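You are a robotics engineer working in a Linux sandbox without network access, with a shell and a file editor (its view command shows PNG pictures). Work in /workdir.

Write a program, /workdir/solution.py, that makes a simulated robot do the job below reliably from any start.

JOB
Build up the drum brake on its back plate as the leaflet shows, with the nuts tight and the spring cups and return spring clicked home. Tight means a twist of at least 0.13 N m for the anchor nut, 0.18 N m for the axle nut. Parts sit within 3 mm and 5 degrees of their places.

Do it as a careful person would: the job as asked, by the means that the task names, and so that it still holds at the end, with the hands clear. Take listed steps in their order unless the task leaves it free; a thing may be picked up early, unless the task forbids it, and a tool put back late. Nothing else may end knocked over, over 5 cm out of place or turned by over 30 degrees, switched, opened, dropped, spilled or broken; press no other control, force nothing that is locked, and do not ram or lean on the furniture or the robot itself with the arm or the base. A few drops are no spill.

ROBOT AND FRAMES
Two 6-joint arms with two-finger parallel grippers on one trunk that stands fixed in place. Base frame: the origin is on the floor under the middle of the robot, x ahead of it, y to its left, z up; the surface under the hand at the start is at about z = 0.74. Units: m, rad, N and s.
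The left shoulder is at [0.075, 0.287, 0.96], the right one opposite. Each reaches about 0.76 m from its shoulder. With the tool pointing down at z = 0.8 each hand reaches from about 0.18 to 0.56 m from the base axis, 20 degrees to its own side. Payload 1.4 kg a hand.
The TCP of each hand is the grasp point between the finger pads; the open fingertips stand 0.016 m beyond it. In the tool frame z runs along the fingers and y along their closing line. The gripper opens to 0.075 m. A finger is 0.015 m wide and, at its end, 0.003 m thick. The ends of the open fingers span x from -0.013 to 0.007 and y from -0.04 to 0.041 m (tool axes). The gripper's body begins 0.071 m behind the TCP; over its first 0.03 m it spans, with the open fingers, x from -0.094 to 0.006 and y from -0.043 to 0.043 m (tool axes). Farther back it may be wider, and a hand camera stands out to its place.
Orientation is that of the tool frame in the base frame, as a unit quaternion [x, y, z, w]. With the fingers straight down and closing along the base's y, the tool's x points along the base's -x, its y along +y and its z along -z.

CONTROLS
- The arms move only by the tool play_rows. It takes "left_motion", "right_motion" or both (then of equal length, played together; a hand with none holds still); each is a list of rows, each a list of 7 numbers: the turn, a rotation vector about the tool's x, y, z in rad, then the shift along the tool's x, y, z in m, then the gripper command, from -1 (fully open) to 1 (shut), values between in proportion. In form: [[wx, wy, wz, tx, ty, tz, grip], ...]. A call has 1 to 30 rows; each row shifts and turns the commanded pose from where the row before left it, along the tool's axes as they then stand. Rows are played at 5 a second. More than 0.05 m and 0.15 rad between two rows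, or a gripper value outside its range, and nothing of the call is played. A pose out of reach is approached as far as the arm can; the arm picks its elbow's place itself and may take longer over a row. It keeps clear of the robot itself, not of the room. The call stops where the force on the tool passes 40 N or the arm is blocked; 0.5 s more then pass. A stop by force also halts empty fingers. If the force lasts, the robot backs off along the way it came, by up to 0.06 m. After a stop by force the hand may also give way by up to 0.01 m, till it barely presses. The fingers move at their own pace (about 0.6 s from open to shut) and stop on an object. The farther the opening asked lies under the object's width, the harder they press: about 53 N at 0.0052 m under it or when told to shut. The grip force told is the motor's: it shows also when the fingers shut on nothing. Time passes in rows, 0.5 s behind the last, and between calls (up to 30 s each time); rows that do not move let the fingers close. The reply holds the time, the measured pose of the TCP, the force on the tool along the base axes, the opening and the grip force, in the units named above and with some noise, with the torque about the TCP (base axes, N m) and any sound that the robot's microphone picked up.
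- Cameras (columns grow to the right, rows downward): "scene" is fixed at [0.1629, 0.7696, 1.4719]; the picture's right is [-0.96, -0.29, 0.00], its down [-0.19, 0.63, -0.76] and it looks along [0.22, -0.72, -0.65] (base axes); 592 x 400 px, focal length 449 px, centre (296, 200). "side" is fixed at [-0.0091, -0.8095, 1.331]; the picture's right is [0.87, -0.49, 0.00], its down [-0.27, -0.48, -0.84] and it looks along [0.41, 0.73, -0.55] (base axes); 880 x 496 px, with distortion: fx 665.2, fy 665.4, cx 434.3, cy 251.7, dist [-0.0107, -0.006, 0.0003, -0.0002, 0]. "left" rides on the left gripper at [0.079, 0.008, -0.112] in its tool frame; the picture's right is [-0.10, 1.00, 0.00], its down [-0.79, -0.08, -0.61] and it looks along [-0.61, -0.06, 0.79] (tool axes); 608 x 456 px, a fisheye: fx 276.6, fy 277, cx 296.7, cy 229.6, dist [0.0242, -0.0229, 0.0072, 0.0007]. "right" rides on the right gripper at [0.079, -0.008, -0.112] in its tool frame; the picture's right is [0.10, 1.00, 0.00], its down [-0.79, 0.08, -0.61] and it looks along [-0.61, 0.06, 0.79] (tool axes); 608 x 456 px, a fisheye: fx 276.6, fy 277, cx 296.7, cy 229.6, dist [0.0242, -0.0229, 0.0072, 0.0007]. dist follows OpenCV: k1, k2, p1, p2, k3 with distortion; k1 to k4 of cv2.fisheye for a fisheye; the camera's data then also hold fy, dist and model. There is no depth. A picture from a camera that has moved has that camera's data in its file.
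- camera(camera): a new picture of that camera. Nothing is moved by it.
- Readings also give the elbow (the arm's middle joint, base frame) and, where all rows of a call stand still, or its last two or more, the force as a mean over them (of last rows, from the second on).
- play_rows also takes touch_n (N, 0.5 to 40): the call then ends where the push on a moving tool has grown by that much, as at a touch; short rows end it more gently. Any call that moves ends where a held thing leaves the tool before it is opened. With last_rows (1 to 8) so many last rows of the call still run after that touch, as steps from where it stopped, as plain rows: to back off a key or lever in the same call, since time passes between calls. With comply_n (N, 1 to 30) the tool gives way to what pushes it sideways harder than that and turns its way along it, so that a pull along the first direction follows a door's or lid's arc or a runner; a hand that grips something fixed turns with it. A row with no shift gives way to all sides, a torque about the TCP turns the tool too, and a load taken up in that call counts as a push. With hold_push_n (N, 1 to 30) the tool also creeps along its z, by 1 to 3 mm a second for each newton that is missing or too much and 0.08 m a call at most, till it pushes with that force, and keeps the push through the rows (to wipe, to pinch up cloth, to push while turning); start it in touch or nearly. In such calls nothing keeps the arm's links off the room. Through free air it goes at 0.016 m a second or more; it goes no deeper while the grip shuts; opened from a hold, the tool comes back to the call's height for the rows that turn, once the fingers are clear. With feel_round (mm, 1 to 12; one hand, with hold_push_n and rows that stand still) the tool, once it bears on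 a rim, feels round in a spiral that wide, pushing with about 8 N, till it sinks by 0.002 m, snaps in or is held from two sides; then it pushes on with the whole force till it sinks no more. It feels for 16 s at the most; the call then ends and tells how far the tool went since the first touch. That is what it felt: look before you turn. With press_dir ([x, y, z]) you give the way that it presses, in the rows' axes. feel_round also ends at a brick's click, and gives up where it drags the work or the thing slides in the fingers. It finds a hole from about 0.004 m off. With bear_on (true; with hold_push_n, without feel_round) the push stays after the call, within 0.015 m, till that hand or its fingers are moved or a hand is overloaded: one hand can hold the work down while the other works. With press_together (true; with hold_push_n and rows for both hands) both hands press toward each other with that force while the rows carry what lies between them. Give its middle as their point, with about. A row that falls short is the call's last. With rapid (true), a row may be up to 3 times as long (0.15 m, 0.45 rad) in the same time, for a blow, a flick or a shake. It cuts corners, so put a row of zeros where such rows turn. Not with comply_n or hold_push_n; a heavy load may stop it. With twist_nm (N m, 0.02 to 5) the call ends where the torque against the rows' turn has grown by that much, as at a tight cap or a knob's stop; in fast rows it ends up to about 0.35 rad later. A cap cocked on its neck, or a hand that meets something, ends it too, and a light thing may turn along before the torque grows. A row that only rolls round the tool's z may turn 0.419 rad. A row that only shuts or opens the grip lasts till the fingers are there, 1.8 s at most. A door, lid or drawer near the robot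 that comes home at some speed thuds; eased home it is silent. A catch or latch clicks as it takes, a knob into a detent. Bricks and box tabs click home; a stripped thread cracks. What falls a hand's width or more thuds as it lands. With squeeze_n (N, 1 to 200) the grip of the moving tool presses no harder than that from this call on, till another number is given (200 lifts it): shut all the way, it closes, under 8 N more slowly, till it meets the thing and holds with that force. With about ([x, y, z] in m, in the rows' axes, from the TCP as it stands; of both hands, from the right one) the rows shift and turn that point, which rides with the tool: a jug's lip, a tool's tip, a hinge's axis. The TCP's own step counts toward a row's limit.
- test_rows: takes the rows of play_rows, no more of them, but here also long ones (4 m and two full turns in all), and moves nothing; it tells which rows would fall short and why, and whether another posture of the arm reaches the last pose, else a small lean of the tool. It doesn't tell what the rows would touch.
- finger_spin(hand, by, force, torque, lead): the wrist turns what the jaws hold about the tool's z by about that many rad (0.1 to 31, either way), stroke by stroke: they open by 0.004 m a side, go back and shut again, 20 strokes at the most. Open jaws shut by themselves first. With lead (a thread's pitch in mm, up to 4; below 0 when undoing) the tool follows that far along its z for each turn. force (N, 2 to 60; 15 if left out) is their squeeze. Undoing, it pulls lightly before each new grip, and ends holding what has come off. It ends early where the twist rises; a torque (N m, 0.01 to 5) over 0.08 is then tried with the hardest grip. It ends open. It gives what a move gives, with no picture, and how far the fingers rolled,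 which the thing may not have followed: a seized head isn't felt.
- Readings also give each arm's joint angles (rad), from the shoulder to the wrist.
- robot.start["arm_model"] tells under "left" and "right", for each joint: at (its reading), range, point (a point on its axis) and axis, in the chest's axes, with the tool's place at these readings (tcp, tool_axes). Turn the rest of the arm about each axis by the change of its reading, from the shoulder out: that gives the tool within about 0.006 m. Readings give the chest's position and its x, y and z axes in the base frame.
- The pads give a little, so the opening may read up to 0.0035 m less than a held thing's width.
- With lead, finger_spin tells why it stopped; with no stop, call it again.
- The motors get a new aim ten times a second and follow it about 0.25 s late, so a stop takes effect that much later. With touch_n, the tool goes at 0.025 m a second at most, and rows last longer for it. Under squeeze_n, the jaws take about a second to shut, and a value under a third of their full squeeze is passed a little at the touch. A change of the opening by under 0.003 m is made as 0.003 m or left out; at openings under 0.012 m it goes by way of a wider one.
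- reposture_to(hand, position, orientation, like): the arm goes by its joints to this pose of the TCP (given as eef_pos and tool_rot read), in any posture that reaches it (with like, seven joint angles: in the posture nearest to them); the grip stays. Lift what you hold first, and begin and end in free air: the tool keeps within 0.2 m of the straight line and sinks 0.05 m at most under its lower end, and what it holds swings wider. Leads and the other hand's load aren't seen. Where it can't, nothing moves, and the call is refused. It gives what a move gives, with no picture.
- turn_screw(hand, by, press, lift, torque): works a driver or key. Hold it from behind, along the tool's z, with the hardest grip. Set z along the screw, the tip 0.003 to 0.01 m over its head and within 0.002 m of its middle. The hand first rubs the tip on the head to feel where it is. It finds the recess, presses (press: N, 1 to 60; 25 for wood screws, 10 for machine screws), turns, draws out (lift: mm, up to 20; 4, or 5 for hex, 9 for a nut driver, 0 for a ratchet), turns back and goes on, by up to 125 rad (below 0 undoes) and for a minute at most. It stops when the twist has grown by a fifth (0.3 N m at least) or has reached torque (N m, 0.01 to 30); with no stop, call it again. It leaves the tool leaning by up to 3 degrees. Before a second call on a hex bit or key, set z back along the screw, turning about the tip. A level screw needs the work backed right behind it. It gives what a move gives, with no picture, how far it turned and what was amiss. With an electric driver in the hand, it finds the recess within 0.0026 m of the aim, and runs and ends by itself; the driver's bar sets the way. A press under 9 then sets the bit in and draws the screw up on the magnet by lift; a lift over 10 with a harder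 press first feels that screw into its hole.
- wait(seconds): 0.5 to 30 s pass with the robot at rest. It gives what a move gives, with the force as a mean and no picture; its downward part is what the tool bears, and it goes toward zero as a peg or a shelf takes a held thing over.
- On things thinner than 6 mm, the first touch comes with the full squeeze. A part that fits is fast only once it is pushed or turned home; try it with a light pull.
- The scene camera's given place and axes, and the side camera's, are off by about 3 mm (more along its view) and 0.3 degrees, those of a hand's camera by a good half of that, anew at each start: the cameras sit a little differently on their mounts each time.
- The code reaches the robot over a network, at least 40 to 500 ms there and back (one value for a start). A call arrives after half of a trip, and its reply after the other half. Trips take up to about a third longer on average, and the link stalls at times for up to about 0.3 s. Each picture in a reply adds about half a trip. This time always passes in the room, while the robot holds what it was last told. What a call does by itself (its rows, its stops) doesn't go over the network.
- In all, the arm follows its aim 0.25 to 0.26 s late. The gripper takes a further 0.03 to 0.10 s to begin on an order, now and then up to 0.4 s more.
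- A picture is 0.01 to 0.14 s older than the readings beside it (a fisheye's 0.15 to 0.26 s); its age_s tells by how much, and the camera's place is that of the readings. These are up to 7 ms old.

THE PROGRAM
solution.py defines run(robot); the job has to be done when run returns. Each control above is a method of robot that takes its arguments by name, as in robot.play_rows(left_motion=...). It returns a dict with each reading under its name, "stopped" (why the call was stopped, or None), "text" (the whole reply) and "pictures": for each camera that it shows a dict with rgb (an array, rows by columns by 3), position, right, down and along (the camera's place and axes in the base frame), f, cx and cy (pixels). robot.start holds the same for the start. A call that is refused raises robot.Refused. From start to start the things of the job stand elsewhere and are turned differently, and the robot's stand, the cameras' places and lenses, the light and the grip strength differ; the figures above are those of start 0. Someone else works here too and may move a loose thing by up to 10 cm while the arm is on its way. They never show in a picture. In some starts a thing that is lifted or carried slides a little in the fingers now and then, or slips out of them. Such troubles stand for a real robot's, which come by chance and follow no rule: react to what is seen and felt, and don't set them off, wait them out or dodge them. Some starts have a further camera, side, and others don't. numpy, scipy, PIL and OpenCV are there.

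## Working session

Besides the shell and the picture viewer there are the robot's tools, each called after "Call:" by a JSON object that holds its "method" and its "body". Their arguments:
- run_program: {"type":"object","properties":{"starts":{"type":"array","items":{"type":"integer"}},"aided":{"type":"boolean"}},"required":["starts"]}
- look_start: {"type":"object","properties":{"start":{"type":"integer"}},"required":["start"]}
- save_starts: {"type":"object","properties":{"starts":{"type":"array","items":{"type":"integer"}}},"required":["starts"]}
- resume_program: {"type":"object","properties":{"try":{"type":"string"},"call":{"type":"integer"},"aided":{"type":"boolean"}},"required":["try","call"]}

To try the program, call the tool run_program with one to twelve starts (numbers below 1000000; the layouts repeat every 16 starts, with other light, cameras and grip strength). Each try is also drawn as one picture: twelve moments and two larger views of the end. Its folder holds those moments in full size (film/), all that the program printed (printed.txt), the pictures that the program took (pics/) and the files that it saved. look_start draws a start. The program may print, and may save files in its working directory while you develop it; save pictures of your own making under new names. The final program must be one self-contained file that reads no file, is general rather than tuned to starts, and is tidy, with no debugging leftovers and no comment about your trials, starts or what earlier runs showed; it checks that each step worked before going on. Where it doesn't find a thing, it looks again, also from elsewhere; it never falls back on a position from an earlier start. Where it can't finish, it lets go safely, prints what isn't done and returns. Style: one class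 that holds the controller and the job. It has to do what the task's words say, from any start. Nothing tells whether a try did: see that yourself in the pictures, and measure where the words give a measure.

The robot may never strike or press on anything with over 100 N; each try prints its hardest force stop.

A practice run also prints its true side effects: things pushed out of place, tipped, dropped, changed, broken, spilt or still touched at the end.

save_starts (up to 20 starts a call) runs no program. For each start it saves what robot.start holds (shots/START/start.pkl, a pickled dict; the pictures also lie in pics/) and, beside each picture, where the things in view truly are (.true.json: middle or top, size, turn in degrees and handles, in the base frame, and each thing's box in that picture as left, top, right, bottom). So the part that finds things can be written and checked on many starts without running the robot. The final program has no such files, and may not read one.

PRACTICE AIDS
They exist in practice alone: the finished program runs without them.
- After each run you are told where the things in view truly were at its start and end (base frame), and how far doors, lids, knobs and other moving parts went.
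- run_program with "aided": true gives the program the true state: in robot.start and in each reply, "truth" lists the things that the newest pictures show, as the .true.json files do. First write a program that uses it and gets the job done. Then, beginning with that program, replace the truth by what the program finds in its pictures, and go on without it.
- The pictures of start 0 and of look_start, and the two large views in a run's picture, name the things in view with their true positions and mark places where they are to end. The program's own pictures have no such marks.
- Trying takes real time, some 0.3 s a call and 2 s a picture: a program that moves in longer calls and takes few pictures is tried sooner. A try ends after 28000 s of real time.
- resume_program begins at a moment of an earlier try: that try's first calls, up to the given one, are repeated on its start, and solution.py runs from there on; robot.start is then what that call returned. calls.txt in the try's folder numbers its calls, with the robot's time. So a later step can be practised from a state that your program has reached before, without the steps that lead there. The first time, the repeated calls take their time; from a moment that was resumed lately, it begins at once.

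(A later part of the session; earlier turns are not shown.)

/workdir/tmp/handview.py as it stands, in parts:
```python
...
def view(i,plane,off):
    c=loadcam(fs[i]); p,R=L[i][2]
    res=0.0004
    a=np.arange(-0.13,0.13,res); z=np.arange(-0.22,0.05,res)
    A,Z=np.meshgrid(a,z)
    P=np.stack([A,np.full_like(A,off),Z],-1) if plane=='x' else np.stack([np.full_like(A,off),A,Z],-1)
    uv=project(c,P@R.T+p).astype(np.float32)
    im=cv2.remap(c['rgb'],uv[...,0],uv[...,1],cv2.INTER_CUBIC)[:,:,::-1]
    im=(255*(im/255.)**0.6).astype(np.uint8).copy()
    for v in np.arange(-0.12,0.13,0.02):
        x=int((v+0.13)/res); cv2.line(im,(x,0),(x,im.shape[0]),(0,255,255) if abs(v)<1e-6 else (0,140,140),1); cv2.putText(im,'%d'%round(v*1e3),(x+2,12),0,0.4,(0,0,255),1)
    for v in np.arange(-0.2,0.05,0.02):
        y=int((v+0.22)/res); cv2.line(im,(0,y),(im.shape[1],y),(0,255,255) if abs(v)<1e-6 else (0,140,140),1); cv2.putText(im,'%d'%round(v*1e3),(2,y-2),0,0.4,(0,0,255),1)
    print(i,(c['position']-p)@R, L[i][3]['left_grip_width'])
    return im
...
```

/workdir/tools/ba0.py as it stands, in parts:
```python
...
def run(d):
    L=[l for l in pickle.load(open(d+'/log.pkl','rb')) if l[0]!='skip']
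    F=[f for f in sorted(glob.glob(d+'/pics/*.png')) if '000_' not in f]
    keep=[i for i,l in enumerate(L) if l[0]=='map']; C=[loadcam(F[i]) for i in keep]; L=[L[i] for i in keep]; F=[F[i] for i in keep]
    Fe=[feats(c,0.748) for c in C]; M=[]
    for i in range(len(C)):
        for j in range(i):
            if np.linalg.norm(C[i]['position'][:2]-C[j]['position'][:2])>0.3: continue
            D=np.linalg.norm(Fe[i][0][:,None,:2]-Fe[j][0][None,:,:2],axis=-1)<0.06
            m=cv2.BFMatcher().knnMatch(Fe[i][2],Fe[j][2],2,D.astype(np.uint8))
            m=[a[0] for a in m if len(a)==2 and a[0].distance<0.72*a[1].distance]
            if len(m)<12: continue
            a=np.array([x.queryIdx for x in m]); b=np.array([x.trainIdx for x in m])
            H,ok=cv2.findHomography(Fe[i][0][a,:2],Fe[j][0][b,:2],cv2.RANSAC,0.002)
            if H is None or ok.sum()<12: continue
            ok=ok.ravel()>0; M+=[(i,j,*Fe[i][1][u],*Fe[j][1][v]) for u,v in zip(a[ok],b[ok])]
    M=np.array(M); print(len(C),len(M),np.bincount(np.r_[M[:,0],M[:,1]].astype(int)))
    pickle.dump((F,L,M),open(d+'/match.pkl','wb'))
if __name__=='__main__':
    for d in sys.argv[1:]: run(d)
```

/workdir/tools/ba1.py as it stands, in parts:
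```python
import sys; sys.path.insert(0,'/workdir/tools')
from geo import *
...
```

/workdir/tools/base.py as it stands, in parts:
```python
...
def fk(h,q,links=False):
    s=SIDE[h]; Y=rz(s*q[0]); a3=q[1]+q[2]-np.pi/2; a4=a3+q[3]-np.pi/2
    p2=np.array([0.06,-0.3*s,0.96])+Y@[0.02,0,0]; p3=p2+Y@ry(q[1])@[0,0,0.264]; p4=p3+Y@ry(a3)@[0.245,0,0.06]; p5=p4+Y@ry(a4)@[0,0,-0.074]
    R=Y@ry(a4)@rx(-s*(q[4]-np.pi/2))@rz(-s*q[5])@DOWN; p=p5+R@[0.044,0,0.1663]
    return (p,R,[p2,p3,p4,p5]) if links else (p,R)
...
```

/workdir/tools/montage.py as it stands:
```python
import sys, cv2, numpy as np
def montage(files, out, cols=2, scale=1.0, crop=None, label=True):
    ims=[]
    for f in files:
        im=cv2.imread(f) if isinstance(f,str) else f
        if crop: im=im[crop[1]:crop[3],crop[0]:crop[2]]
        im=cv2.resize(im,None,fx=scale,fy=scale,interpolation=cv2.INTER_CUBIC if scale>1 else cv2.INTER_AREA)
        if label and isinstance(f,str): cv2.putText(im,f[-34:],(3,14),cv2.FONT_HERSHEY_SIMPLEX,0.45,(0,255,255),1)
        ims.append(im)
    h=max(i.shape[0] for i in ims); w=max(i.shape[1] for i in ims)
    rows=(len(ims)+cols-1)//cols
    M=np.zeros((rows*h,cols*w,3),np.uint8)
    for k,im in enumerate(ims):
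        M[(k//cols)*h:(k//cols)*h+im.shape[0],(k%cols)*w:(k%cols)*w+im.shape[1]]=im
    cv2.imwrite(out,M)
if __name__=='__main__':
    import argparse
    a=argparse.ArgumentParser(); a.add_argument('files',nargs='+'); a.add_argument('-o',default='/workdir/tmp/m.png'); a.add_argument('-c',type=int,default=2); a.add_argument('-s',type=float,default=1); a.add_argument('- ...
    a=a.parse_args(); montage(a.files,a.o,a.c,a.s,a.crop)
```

View /workdir/tmp/m.png

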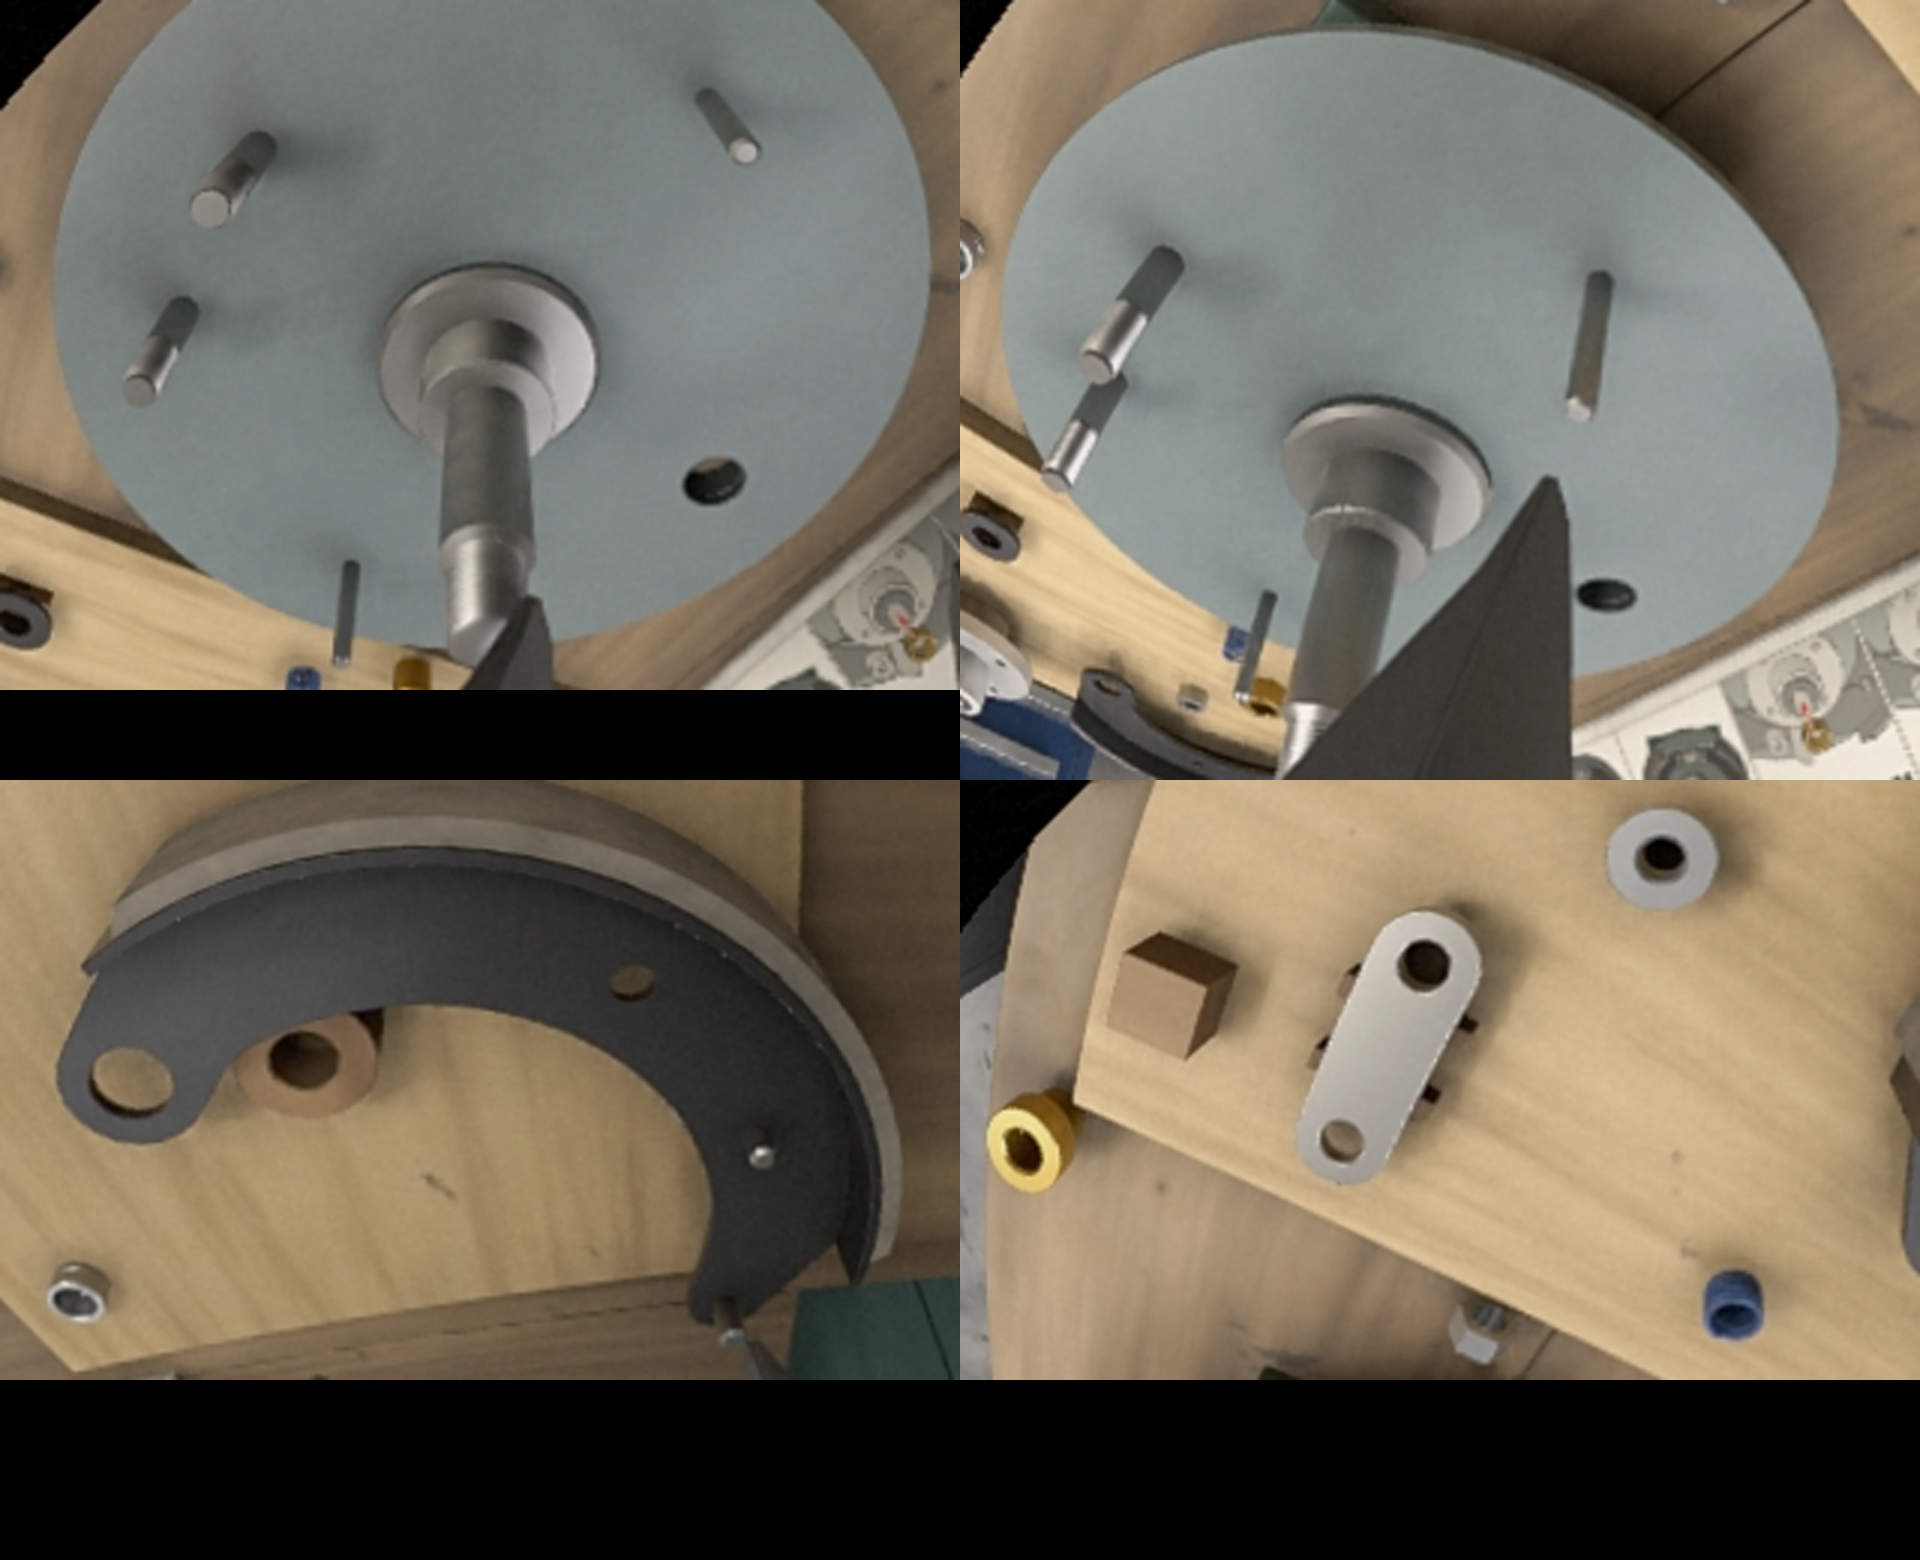

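```bash
mkdir -p /workdir/src; cd /workdir; cat > src/00_head.py <<'E'
"""Builds up the drum brake on its back plate with two soft arms and their hand cameras."""
from types import SimpleNamespace as Record

import cv2
import numpy as np
from scipy.spatial.transform import Rotation

MM = 0.001
DEG = np.pi / 180
HANDS = ("left", "right")
SIDE = {"left": -1, "right": 1}
UP = np.array([0.0, 0.0, 1.0])
DOWN = np.diag([-1.0, 1.0, -1.0])

E
cat > src/10_geom.py <<'E'
    # ------------------------------------------------------------------ frames and shapes

    @staticmethod
    def frame(position=(0, 0, 0), turn=(0, 0, 0)):
        """A 4 x 4 pose from a position and a rotation vector or matrix."""
        pose = np.eye(4)
        turn = np.array(turn, float)
        pose[:3, :3] = turn if turn.ndim == 2 else cv2.Rodrigues(turn)[0]
        pose[:3, 3] = position
        return pose

    @staticmethod
    def inverse(pose):
        back = np.eye(4)
        back[:3, :3] = pose[:3, :3].T
        back[:3, 3] = -pose[:3, 3] @ pose[:3, :3]
        return back

    @staticmethod
    def carry(pose, points):
        return np.asarray(points) @ pose[:3, :3].T + pose[:3, 3]

    @staticmethod
    def twist(pose):
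        """Shift and rotation vector of a pose, as six numbers."""
        return np.r_[pose[:3, 3], Rotation.from_matrix(pose[:3, :3]).as_rotvec()]

    @staticmethod
    def arc(radius, start=0.0, end=360.0, at=(0, 0)):
        """Points of an arc; lengths in mm, angles in degrees."""
        count = int(np.clip(abs(end - start) * DEG * radius / 1.2, abs(end - start) / 15, abs(end - start) / 1.5))
        angles = np.linspace(start, end, count + 1, endpoint=abs(end - start) < 360) * DEG
        return np.c_[np.cos(angles), np.sin(angles)] * radius + at

    @staticmethod
    def prism(outline, low, high, *holes):
        """An upright prism (given in mm) with its outlines and a table of signed distances."""
        size = np.ptp(outline, axis=0).max() * MM
        loops = []
        for loop in (outline, *holes):
            loop = np.array(loop, float) * MM
            ahead = np.roll(loop, -1, axis=0)
            pieces = np.ceil(np.linalg.norm(ahead - loop, axis=1) / max(1.5 * MM, size / 70)).astype(int)
            loop = np.vstack([np.linspace(a, b, n, endpoint=False) for a, b, n in zip(loop, ahead, pieces)])
            area = cv2.contourArea(loop.astype(np.float32), True)
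            loops.append(loop if (area > 0) == (not loops) else loop[::-1])
        cell = max(0.15 * MM, size / 700)
        margin = min(size, 20 * MM)
        corner = loops[0].min(0) - margin
        columns, rows = ((loops[0].max(0) + margin - corner) / cell).astype(int) + 1
        inside = np.zeros((rows, columns), np.uint8)
        cv2.fillPoly(inside, [np.round((loop - corner) / cell * 16).astype(np.int32) for loop in loops], 1, shift=4)
        table = (cv2.distanceTransform(1 - inside, cv2.DIST_L2, 5)
                 - np.maximum(cv2.distanceTransform(inside, cv2.DIST_L2, 5) - 1, 0)) * cell
        middle = (loops[0].min(0) + loops[0].max(0)) / 2
        return Record(loops=loops, low=low * MM, high=high * MM, cell=cell, corner=corner, table=table,
                      middle=middle, radius=np.linalg.norm(loops[0] - middle, axis=1).max())

    def tube(self, outer, low, high, bore=0.0, at=(0, 0)):
        return self.prism(self.arc(outer / 2, at=at), low, high, *([self.arc(bore / 2, at=at)] if bore else []))

    @staticmethod
    def shape(*prisms):
        """A rigid shape of prisms, with all their outline segments in flat arrays."""
        starts, ends, spans, follows, owners = [], [], [], [], []
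        for number, prism in enumerate(prisms):
            for index, loop in enumerate(prism.loops):
                follows.append(np.roll(np.arange(len(loop)), -1) + sum(map(len, starts)))
                starts.append(loop)
                ends.append(np.roll(loop, -1, axis=0))
                spans.append(np.tile([prism.low, prism.high], (len(loop), 1)))
                owners.append(np.tile([number, index], (len(loop), 1)))
        starts, ends, spans = np.vstack(starts), np.vstack(ends), np.vstack(spans)
        along = (ends - starts) / np.linalg.norm(ends - starts, axis=1, keepdims=True)
        low, high = np.r_[starts.min(0), spans.min()], np.r_[starts.max(0), spans.max()]
        return Record(prisms=prisms, middles=(starts + ends) / 2, ends=ends, along=along, spans=spans,
                      follows=np.concatenate(follows), owners=np.vstack(owners), low=low, high=high,
                      centre=(low + high) / 2, radius=np.linalg.norm(high - low) / 2)

    @staticmethod
    def outline_distance(prism, points):
        """Signed distance of points from a prism's outline, seen along its axis."""
        cells = (points[..., :2] - prism.corner) / prism.cell
        kept = np.clip(cells, 0, np.array(prism.table.shape[::-1]) - 1)
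        index = (kept + 0.5).astype(int)
        near = prism.table[index[..., 1], index[..., 0]]
        beyond = np.hypot(*np.moveaxis(cells - kept, -1, 0)) * prism.cell
        far = np.hypot(*np.moveaxis(points[..., :2] - prism.middle, -1, 0)) - prism.radius
        return np.where(beyond > 0, np.maximum(np.hypot(near, beyond), far), near)

    def distance(self, bodies, points, limit=0.03):
        """Signed distance of each point from the nearest of the bodies, up to a limit."""
        flat = points.reshape(-1, 3)
        nearest = np.full(len(flat), limit)
        for body in bodies:
            local = self.carry(self.inverse(body.pose), flat)
            close = np.flatnonzero(np.all((local > body.shape.low - limit) & (local < body.shape.high + limit), axis=1))
            if len(close):
                local = local[close]
                for prism in body.shape.prisms:
                    across = self.outline_distance(prism, local)
                    along = np.maximum(prism.low - local[:, 2], local[:, 2] - prism.high)
                    gap = np.hypot(np.maximum(across, 0), np.maximum(along, 0)) + np.minimum(np.maximum(across, along), 0)
                    nearest[close] = np.minimum(nearest[close], gap)
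        return nearest.reshape(points.shape[:-1])

    def hidden(self, bodies, points, eye):
        """Which points the bodies hide from the eye."""
        covered = np.zeros(len(points), bool)
        steps = np.array([0.04, 0.2, 0.35, 0.5, 0.65, 0.8, 0.96])
        for body in bodies:
            back = self.inverse(body.pose)
            local = self.carry(back, points)
            ray = self.carry(back, eye) - local + 1e-9
            flat = (ray[:, :2] ** 2).sum(1)
            for prism in body.shape.prisms:
                offset = prism.middle - local[:, :2]
                mid = (offset * ray[:, :2]).sum(1) / flat
                half = np.sqrt(np.maximum(mid ** 2 - ((offset ** 2).sum(1) - prism.radius ** 2) / flat, 0))
                levels = (np.array([[prism.low + 0.1 * MM], [prism.high - 0.1 * MM]]) - local[:, 2]) / ray[:, 2]
                enter = np.maximum(np.maximum(levels.min(0), mid - half), 0)
                leave = np.minimum(np.minimum(levels.max(0), mid + half), 1)
                hit = np.flatnonzero((leave > enter) & ~covered)
                if len(hit):
                    share = enter[hit, None] + (leave - enter)[hit, None] * steps
                    samples = local[hit, None] + ray[hit, None] * share[..., None]
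                    covered[hit] = self.outline_distance(prism, samples).min(1) < -0.1 * MM - prism.cell
        return covered

    def contour(self, body, eye):
        """Points and directions of a body's edges and silhouettes that face the eye, and their outlines."""
        shape = body.shape
        local = self.carry(self.inverse(body.pose), eye)
        sight = local[:2] - shape.middles
        facing = sight[:, 0] * shape.along[:, 1] > sight[:, 1] * shape.along[:, 0]
        points, directions, segments = [], [], []
        for level, exposed in ((0, local[2] < shape.spans[:, 0]), (1, local[2] > shape.spans[:, 1])):
            seen = np.flatnonzero(facing | exposed)
            points.append(np.c_[shape.middles[seen], shape.spans[seen, level]])
            directions.append(np.c_[shape.along[seen], np.zeros(len(seen))])
            segments.append(seen)
        for index in np.flatnonzero(facing != facing[shape.follows]):
            low, high = shape.spans[index]
            count = max(1, int((high - low) / (1.5 * MM)))
            heights = low + (np.arange(count) + 0.5) * (high - low) / count
            points.append(np.c_[np.tile(shape.ends[index], (count, 1)), heights])
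            directions.append(np.tile(UP, (count, 1)))
            segments.append(np.full(count, index))
        return (self.carry(body.pose, np.vstack(points)), np.vstack(directions) @ body.pose[:3, :3].T,
                np.concatenate(segments))

E
cat > src/20_vision.py <<'E'
    # ------------------------------------------------------------------ pictures

    @staticmethod
    def lens_project(lens, points):
        """Pixels of points that are given in a camera's frame."""
        x, y, z = np.moveaxis(points, -1, 0)
        k = lens.dist
        if lens.fisheye:
            r = np.hypot(x, y) + 1e-12
            angle = np.arctan2(r, z)
            s = np.minimum(angle * angle, 2.5)
            gain = angle * (1 + s * (k[0] + s * (k[1] + s * (k[2] + s * k[3])))) / r
            u, v = x * gain, y * gain
        else:
            a, b = x / np.maximum(z, 1e-3), y / np.maximum(z, 1e-3)
            s = np.minimum(a * a + b * b, 1.0)
            gain = 1 + s * (k[0] + s * (k[1] + s * k[4]))
            u = a * gain + 2 * k[2] * a * b + k[3] * (s + 2 * a * a)
            v = b * gain + k[2] * (s + 2 * b * b) + 2 * k[3] * a * b
        return np.stack([lens.fx * u + lens.cx, lens.fy * v + lens.cy], -1)

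    def project(self, view, points):
        return self.lens_project(view.lens, self.carry(self.inverse(view.pose), points))

    def make_view(self, picture):
        """A picture with its lens, its given pose and its fields of edge strength and direction."""
        lens = Record(fx=picture["f"], fy=picture.get("fy", picture["f"]), cx=picture["cx"], cy=picture["cy"],
                      dist=np.r_[picture.get("dist", []), np.zeros(5)], fisheye=picture.get("model") == "fisheye")
        left, _, right = np.linalg.svd(np.array([picture["right"], picture["down"], picture["along"]], float).T)
        rgb = np.ascontiguousarray(picture["rgb"][..., :3], np.uint8)
        free = np.zeros(rgb.shape[:2], np.uint8)
        free[3:-3, 3:-3] = 1
        if lens.fisheye:
            rows, columns = np.indices(free.shape)
            free[np.hypot((columns - lens.cx) / lens.fx, (rows - lens.cy) / lens.fy) > 1.06] = 0
        return Record(rgb=rgb, lens=lens, pose=self.frame(picture["position"], left @ right), free=free, fields=None)

    @staticmethod
    def edge_fields(view):
        """Per pixel: the colour structure tensor, and the edge direction (as a doubled angle) times its clarity."""
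        if view.fields is None:
            image = cv2.GaussianBlur(np.sqrt(view.rgb.astype(np.float32) + 12) * 20, (0, 0), 0.6)
            gx, gy = cv2.Scharr(image, -1, 1, 0) / 32, cv2.Scharr(image, -1, 0, 1) / 32
            xx, yy, xy = (gx * gx).mean(2), (gy * gy).mean(2), (gx * gy).mean(2)
            tensor = np.dstack([xx + yy, xx - yy, 2 * xy])
            strength = np.sqrt(tensor[..., 0])
            crest = (strength / (cv2.dilate(strength, np.ones((5, 5))) + 1e-3)) ** 2
            clarity = crest * view.free / (tensor[..., 0] + EDGE_FLOOR ** 2)
            view.fields = Record(tensor=tensor, direction=tensor[..., 1:] * clarity[..., None])
        return view.fields

    @staticmethod
    def sample(image, pixels, mode=cv2.INTER_LINEAR):
        flat = pixels.reshape(-1, 2).astype(np.float32)
        padded = np.zeros((len(flat) // 512 + 1, 512, 2), np.float32)
        padded.reshape(-1, 2)[:len(flat)] = flat
        values = cv2.remap(image, padded, None, mode).reshape(-1, *image.shape[2:])
        return values[:len(flat)].reshape(pixels.shape[:-1] + image.shape[2:])

    def visible_edges(self, view, bodies, others=()):
        """The edge points of the bodies that the view should show, with their pixels and normals."""
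        eye = view.pose[:3, 3]
        contours = [self.contour(body, eye) for body in bodies]
        points, directions, segments = (np.concatenate(column) for column in zip(*contours))
        pixels = self.project(view, points)
        keep = np.flatnonzero(self.sample(view.free, pixels, cv2.INTER_NEAREST))
        keep = keep[~self.hidden([*bodies, *others], points[keep], eye)]
        along = self.project(view, points[keep] + directions[keep] * 0.1 * MM) - pixels[keep]
        length = np.linalg.norm(along, axis=1) + 1e-9
        return Record(points=points[keep], pixels=pixels[keep], segments=segments[keep],
                      normals=np.c_[along[:, 1], -along[:, 0]] / length[:, None],
                      weights=np.minimum(length * 15 / 2.5, 1))

    def edge_support(self, view, edges, shifts=((0, 0),), blur=0.0):
        """How well the picture bears out each edge point (-1 to 1), for each shift in pixels."""
        field = self.edge_fields(view).direction
        if blur:
            field = cv2.GaussianBlur(field, (0, 0), blur)
        values = self.sample(field, edges.pixels + np.asarray(shifts, float)[:, None])
        nx, ny = edges.normals.T
        return values[..., 0] * (nx * nx - ny * ny) + values[..., 1] * 2 * nx * ny

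    def edge_offsets(self, view, edges, reach):
        """For each edge point the way along its normal to the likeliest edge in the picture, and its worth."""
        steps = np.arange(-np.ceil(2 * reach + 1), np.ceil(2 * reach + 1) + 0.1, 0.5)
        pixels = edges.pixels[:, None] + edges.normals[:, None] * steps[:, None]
        tensor = self.sample(self.edge_fields(view).tensor, pixels, cv2.INTER_CUBIC)
        nx, ny = edges.normals.T[..., None]
        aligned = tensor[..., 1] * (nx * nx - ny * ny) + tensor[..., 2] * 2 * nx * ny
        power = np.sqrt(np.maximum(tensor[..., 0] + aligned, 0) / 2)
        before, here, after = power[:, :-2], power[:, 1:-1], power[:, 2:]
        worth = (np.maximum(aligned, 0) / (np.abs(tensor[..., 0]) + EDGE_FLOOR ** 2))[:, 1:-1] ** 2
        worth *= (here >= before) & (here > after) & (self.sample(view.free, pixels[:, 1:-1], cv2.INTER_NEAREST) > 0)
        best = np.argmax(worth * here ** 0.3 * np.exp(-0.5 * (steps[1:-1] / reach) ** 2), axis=1)
        pick = np.arange(len(best)), best
        bend = np.minimum(before[pick] - 2 * here[pick] + after[pick], -1e-6)
        fine = np.clip(0.25 * (before[pick] - after[pick]) / bend, -0.25, 0.25)
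        return steps[1:-1][best] + fine, worth[pick] * edges.weights

    def edge_slopes(self, view, edges, pivot):
        """How each edge point moves along its normal as the bodies shift and turn in the pivot's axes."""
        gradient = np.stack([((self.project(view, edges.points + axis * 1e-5) - edges.pixels) * edges.normals).sum(1)
                             for axis in pivot[:3, :3].T], 1) / 1e-5
        return np.c_[gradient, np.cross(self.carry(self.inverse(pivot), edges.points), gradient)]

    def fit(self, bodies, views, pivot, spread, reaches=(3, 2, 1.2, 0.8), others=(), start=np.zeros(6)):
        """The rigid move of the bodies, about the pivot and within its spread, that best fits the views."""
        prior = np.diag(1 / np.maximum(spread, 1e-6) ** 2)
        state, back = np.array(start, float), self.inverse(pivot)
        for reach in (*reaches, None):
            moved_pivot = pivot @ self.frame(state[:3], state[3:])
            move = moved_pivot @ back
            moved = [Record(shape=body.shape, pose=move @ body.pose) for body in bodies]
            edges = [self.visible_edges(view, moved, others) for view in views]
            if reach is None:
                break
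            offsets, worth = np.hstack([self.edge_offsets(*pair, reach) for pair in zip(views, edges)])
            axes = self.frame(moved_pivot[:3, 3], pivot[:3, :3])
            slopes = np.vstack([self.edge_slopes(*pair, axes) for pair in zip(views, edges)])
            step = np.zeros(6)
            for scale in (reach, reach * 0.6, reach * 0.45):
                weights = worth / (1 + ((offsets - slopes @ step) / scale) ** 2) ** 2 / EDGE_NOISE ** 2
                information = slopes.T @ (slopes * weights[:, None])
                step = np.linalg.solve(information + prior, slopes.T @ (weights * offsets) - prior @ state)
            state = state + step
        support = np.concatenate([self.edge_support(*pair)[0] for pair in zip(views, edges)])
        weights = np.concatenate([edge.weights for edge in edges])
        return Record(move=move, state=state, information=information, amount=weights.sum(),
                      score=support @ weights / (weights.sum() + 5))

    def best_shifts(self, view, edges, span, count=1):
        """The shifts in pixels, within a span, at which the edges match the picture best."""
        step = max(1.0, span / 14)
        line = np.arange(-span, span + 0.1, step)
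        shifts = np.stack(np.meshgrid(line, line), -1)
        scores = (self.edge_support(view, edges, shifts.reshape(-1, 2), 0.7 * step) @ edges.weights).reshape(len(line), -1)
        peaks = np.argwhere(scores >= cv2.dilate(scores, np.ones((3, 3))))
        peaks = sorted(map(tuple, peaks), key=lambda peak: -scores[peak])[:count]
        return [(scores[peak], shifts[peak]) for peak in peaks]

E
cat > tools/dev.py <<'E'
import sys,glob,os,pickle,json
sys.path.insert(0,'/workdir/tools')
import numpy as np, cv2
from montage import montage
np.set_printoptions(precision=3,suppress=True,linewidth=200)
def source():
    fs=sorted(glob.glob('/workdir/src/[0-9]*.py')); return ''.join(open(f).read() for f in fs)
def load():
    open('/workdir/tmp/sol_mod.py','w').write(source()); sys.path.insert(0,'/workdir/tmp')
    import importlib, sol_mod; return importlib.reload(sol_mod)
def pic(path):
    c=json.load(open(path.replace('.png','.json'))); c['rgb']=cv2.imread(path)[:,:,::-1].copy(); return c
def overlay(J,view,bodies,others=(),s=3,crop=None,gamma=0.8,size=None):
    e=J.visible_edges(view,bodies,others)
    if crop is None:
        if len(e.pixels)==0: crop=(0,0,608,300)
        elif size: c=((e.pixels.min(0)+e.pixels.max(0))/2).astype(int); crop=(max(0,c[0]-size//2),max(0,c[1]-size//2),max(0,c[0]-size//2)+size,max(0,c[1]-size//2)+size)
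        else: a=np.maximum(e.pixels.min(0)-10,0).astype(int); b=(e.pixels.max(0)+10).astype(int); crop=(*a,*b)
    im=view.rgb[crop[1]:crop[3],crop[0]:crop[2],::-1]; im=(255*(im/255.)**gamma).astype(np.uint8)
    im=cv2.resize(im,None,fx=s,fy=s,interpolation=cv2.INTER_CUBIC)
    if len(e.pixels):
        sup=J.edge_support(view,e)[0]
        for p,k in zip(e.pixels,sup):
            q=((p-crop[:2]+0.5)*s-0.5); cv2.circle(im,tuple(np.round(q*16).astype(int)),12,(0,255,0) if k>0.4 else (0,0,255),-1,cv2.LINE_AA,4)
    return im
E
cat > src/05_class.py <<'E'
EDGE_FLOOR = 2.5
EDGE_NOISE = 0.7


class BrakeBuilder:
E
cat > tmp/t1.py <<'E'
import sys; sys.path.insert(0,'tools')
from dev import *
import base
M=load(); J=M.BrakeBuilder.__new__(M.BrakeBuilder); R=M.Record
L=pickle.load(open('runs/006_start3/log.pkl','rb')); print(len(L)); print([ (l[0],l[1]) for l in L]); print(L[0][3].keys()); print(L[0][4])
c=pic('runs/006_start3/pics/004_left.png'); print({k:v for k,v in c.items() if k!='rgb'})
print(json.load(open('shots/3/pics/000_scene.true.json')) if 0 else '')
E
python tmp/t1.py
```

```text
42
[('map', 'left'), ('map', 'left'), ('map', 'left'), ('map', 'left'), ('map', 'left'), ('map', 'left'), ('map', 'left'), ('map', 'left'), ('map', 'left'), ('map', 'left'), ('map', 'left'), ('skip', 'left'), ('skip', 'left'), ('map', 'left'), ('skip', 'left'), ('map', 'left'), ('map', 'left'), ('map', 'left'), ('map', 'left'), ('map', 'left'), ('map', 'left'), ('map', 'right'), ('map', 'right'), ('map', 'right'), ('map', 'right'), ('map', 'right'), ('map', 'right'), ('map', 'right'), ('map', 'right'), ('map', 'right'), ('map', 'right'), ('map', 'right'), ('map', 'right'), ('map', 'right'), ('map', 'right'), ('map', 'right'), ('map', 'right'), ('map', 'right'), ('map', 'right'), ('map',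 'right'), ('map', 'right'), ('map', 'right')]
dict_keys(['stopped', 'time_s', 'left_eef_pos', 'left_tool_rot', 'left_contact_force', 'left_wrist_torque', 'left_grip_width', 'left_finger_force', 'left_joint angles', 'left_elbow', 'right_eef_pos', 'right_tool_rot', 'right_contact_force', 'right_wrist_torque', 'right_grip_width', 'right_finger_force', 'right_joint angles', 'right_elbow', "left joints allow a turn about the tool's z of", 'chest position', 'chest axes'])
[0.2617 0.2495 1.015 ]
{'position': [0.2617, 0.2495, 1.015], 'right': [0.3573, 0.934, -0.0073], 'down': [0.7365, -0.2769, 0.6171], 'along': [0.5743, -0.2259, -0.7869], 'f': 276.6, 'cx': 296.7, 'cy': 229.6, 'fy': 277.0, 'dist': [0.0242, -0.0229, 0.0072, 0.0007], 'model': 'fisheye', 'age_s': 0.237}
```

```bash
cd /workdir; cat > tools/platefit.py <<'E'
import sys; sys.path.insert(0,'/workdir/tools')
from dev import *
import base
M=load(); J=M.BrakeBuilder.__new__(M.BrakeBuilder); R=M.Record; MM=1e-3
def plate(P):
    t=J.tube
    return J.shape(J.prism(J.arc(P['R']),-P['t'],0,J.arc(P['rh'],at=(P['xh'],0))),
      t(P['d1'],0,P['z1']),t(P['d2'],P['z1'],P['z2']),t(P['d3'],P['z2'],P['z3']),t(P['d4'],P['z3'],P['z4']),
      *[t(P['da'],0,P['za'],at=(P['xa'],s*P['ya'])) for s in(1,-1)],*[t(P['ds'],0,P['zs'],at=(P['xs'],s*P['ys'])) for s in(1,-1)])
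P0=dict(R=125,t=5,rh=10,xh=84,d1=56,z1=4,d2=30,z2=22,d3=20,z3=75,d4=16,z4=98,da=10,za=40,xa=-83,ya=24,ds=6,zs=40,xs=0,ys=90)
def fingerpts(w,sgn):
    pts=[]
    for d,x0,th in((0,-.007,.003),(.02,-.024,.008),(.035,-.037,.015),(.055,-.06,.03),(.07,-.095,.048)):
        for x in(x0,.0065):
            for y in(0,th): pts.append([x,sgn*(w/2+y),.016-d])
    return np.array(pts)
def mask(view,T,w):
    m=np.zeros_like(view.free)
    for sgn in(1,-1):
        p=J.project(view,J.carry(T,fingerpts(w,sgn))); cv2.fillPoly(m,[cv2.convexHull(p.astype(np.int32))],1)
    m[315:,100:510]=1
    view.free&=1-cv2.dilate(m,np.ones((9,9)))
DQ={'left':np.radians([-1.2,1.5,-2.5,1,-2.3,4.3]),'right':np.radians([-.9,3.5,-4.5,3.7,-.5,-2])}
def loadrun(run):
    L=pickle.load(open(run+'/log.pkl','rb')); out=[]
    for f in sorted(glob.glob(run+'/pics/*.png')):
        h=f[:-4].split('_')[-1]
        if h not in('left','right') or '/000_' in f: continue
        c=pic(f); l=[l for l in L if l[1]==h and np.abs(l[4]-c['position']).max()<1e-4]
        if not l: continue
        r=l[0][3]; v=J.make_view(c); q=np.delete(r[h+'_joint angles'],2)
        T=J.frame(r[h+'_eef_pos'],base.Rot.from_quat(r[h+'_tool_rot']).as_matrix())
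        v.read=v.pose.copy(); v.T=T; v.q=q; v.h=h; v.f=f; v.r=r; v.cmd=l[0][2]; mask(v,T,r[h+'_grip_width']); out.append(v)
    return out
def prior(v,dq):
    return J.frame(*base.fk(v.h,v.q+dq))@J.inverse(J.frame(*base.fk(v.h,v.q)))@v.read
def locate(v,bodies,span=24):
    e=J.visible_edges(v,bodies)
    if e.weights.sum()<60: return None
    best=None
    for sc,sh in J.best_shifts(v,e,span,3):
        st=np.r_[0,0,0,-sh[1]/v.lens.fy,sh[0]/v.lens.fx,0]
        f=J.fit(bodies,[v],v.pose,np.array([.008]*3+[.05]*3),reaches=(6,4,3,2,1.2,.8),start=st)
        if best is None or f.score>best.score: best=f
    return best
if __name__=='__main__':
    S=plate(P0); ims=[]
    for s in(0,16,1,3):
        run='runs/006_start%d'%s; sv=J.make_view(pic(run+'/pics/000_scene.png')); best=(-1,)
        for x in np.arange(.35,.7,.06):
            for y in np.arange(-.15,.16,.06):
                b=R(shape=S,pose=J.frame((x,y,.792))); e=J.visible_edges(sv,[b]); sc,sh=J.best_shifts(sv,e,20)[0]
                sl=J.edge_slopes(sv,e,b.pose)[:,:2]; d=np.linalg.lstsq(sl,e.normals@sh,rcond=None)[0]
                if sc>best[0]: best=(sc,x+d[0],y+d[1])
        b=R(shape=S,pose=J.frame((*best[1:],.792))); f=J.fit([b],[sv],b.pose,np.array([.01,.01,.002,0,0,.1])); b.pose=f.move@b.pose
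        print(s,J.twist(b.pose),f.score); ims.append(overlay(J,sv,[b],s=3,size=150))
        V=loadrun(run); out=[]
        for v in V:
            v.pose=prior(v,DQ[v.h]); f=locate(v,[b])
            if f is None: continue
            v.pose=J.inverse(f.move)@v.pose; v.fit=f; v.fields=None; out.append(v)
            print(v.f[-13:],'%.2f %4d'%(f.score,f.amount),f.state[:3]*1e3,np.degrees(f.state[3:])) if s==3 else None
        print([round(float(v.fit.score),2) for v in out])
        pickle.dump((b.pose,out),open('tmp/pf%d.pkl'%s,'wb'))
    ims=[overlay(J,v,[b],s=2.2,crop=(0,0,420,280)) for v in sorted(out,key=lambda v:-v.fit.amount)[:4]]
    montage(ims,'tmp/m.png',2)
E
time python tools/platefit.py
```

```text
0 [ 0.4084 -0.0305  0.7903  0.      0.      0.0074] 0.29555983328869423
[0.41, 0.49, 0.4, 0.39, 0.4, 0.48, 0.4, 0.45, 0.4, 0.41, 0.4, 0.51, 0.4, 0.45, 0.4, 0.42, 0.33, 0.49, 0.47, 0.54, 0.42, 0.44, 0.39, 0.48, 0.43, 0.45, 0.48, 0.49, 0.39, 0.4, 0.43, 0.39, 0.38, 0.39, 0.47, 0.5, 0.34, 0.61, 0.46, 0.39, 0.38, 0.41, 0.47, 0.37, 0.47, 0.43, 0.41, 0.46, 0.45, 0.38, 0.39]
16 [ 0.4037 -0.0242  0.7918  0.      0.      0.1243] 0.14849730925836824
[0.38, 0.53, 0.36, 0.33, 0.36, 0.47, 0.36, 0.35, 0.37, 0.41, 0.36, 0.35, 0.37, 0.38, 0.3, 0.4, 0.26, 0.4, 0.4, 0.52, 0.3, 0.42, 0.38, 0.46, 0.4, 0.25, 0.48, 0.38, 0.22, 0.38, 0.38, 0.31, 0.33, 0.33, 0.42, 0.51, 0.29, 0.55, 0.39, 0.37, 0.23, 0.37, 0.39, 0.3, 0.4, 0.3, 0.15, 0.33, 0.41, 0.28, 0.26]
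1 [ 0.4517 -0.0269  0.7917  0.      0.     -0.0102] 0.23004536274849088
[0.26, 0.46, 0.28, 0.15, 0.18, 0.43, 0.43, 0.46, 0.45, 0.39, 0.48, 0.17, 0.44, 0.21, 0.17, 0.17, 0.26, 0.38, 0.46, 0.48, 0.34, 0.52, 0.36, 0.4, 0.39, 0.41, 0.46, 0.28, 0.44, 0.2, 0.17, 0.49, 0.25, 0.42, 0.39]
3 [ 0.4593 -0.0784  0.7902 -0.      0.      0.0028] 0.3003090331316657Traceback (most recent call last):
  File "/workdir/tools/platefit.py", line 57, in <module>
    V=loadrun(run); out=[]
  File "/workdir/tools/platefit.py", line 29, in loadrun
    c=pic(f); l=[l for l in L if l[1]==h and np.abs(l[4]-c['position']).max()<1e-4]
                                                    ~^^^
IndexError: tuple index out of range

real	0m17.445s
user	0m31.180s
sys	0m0.667s
```

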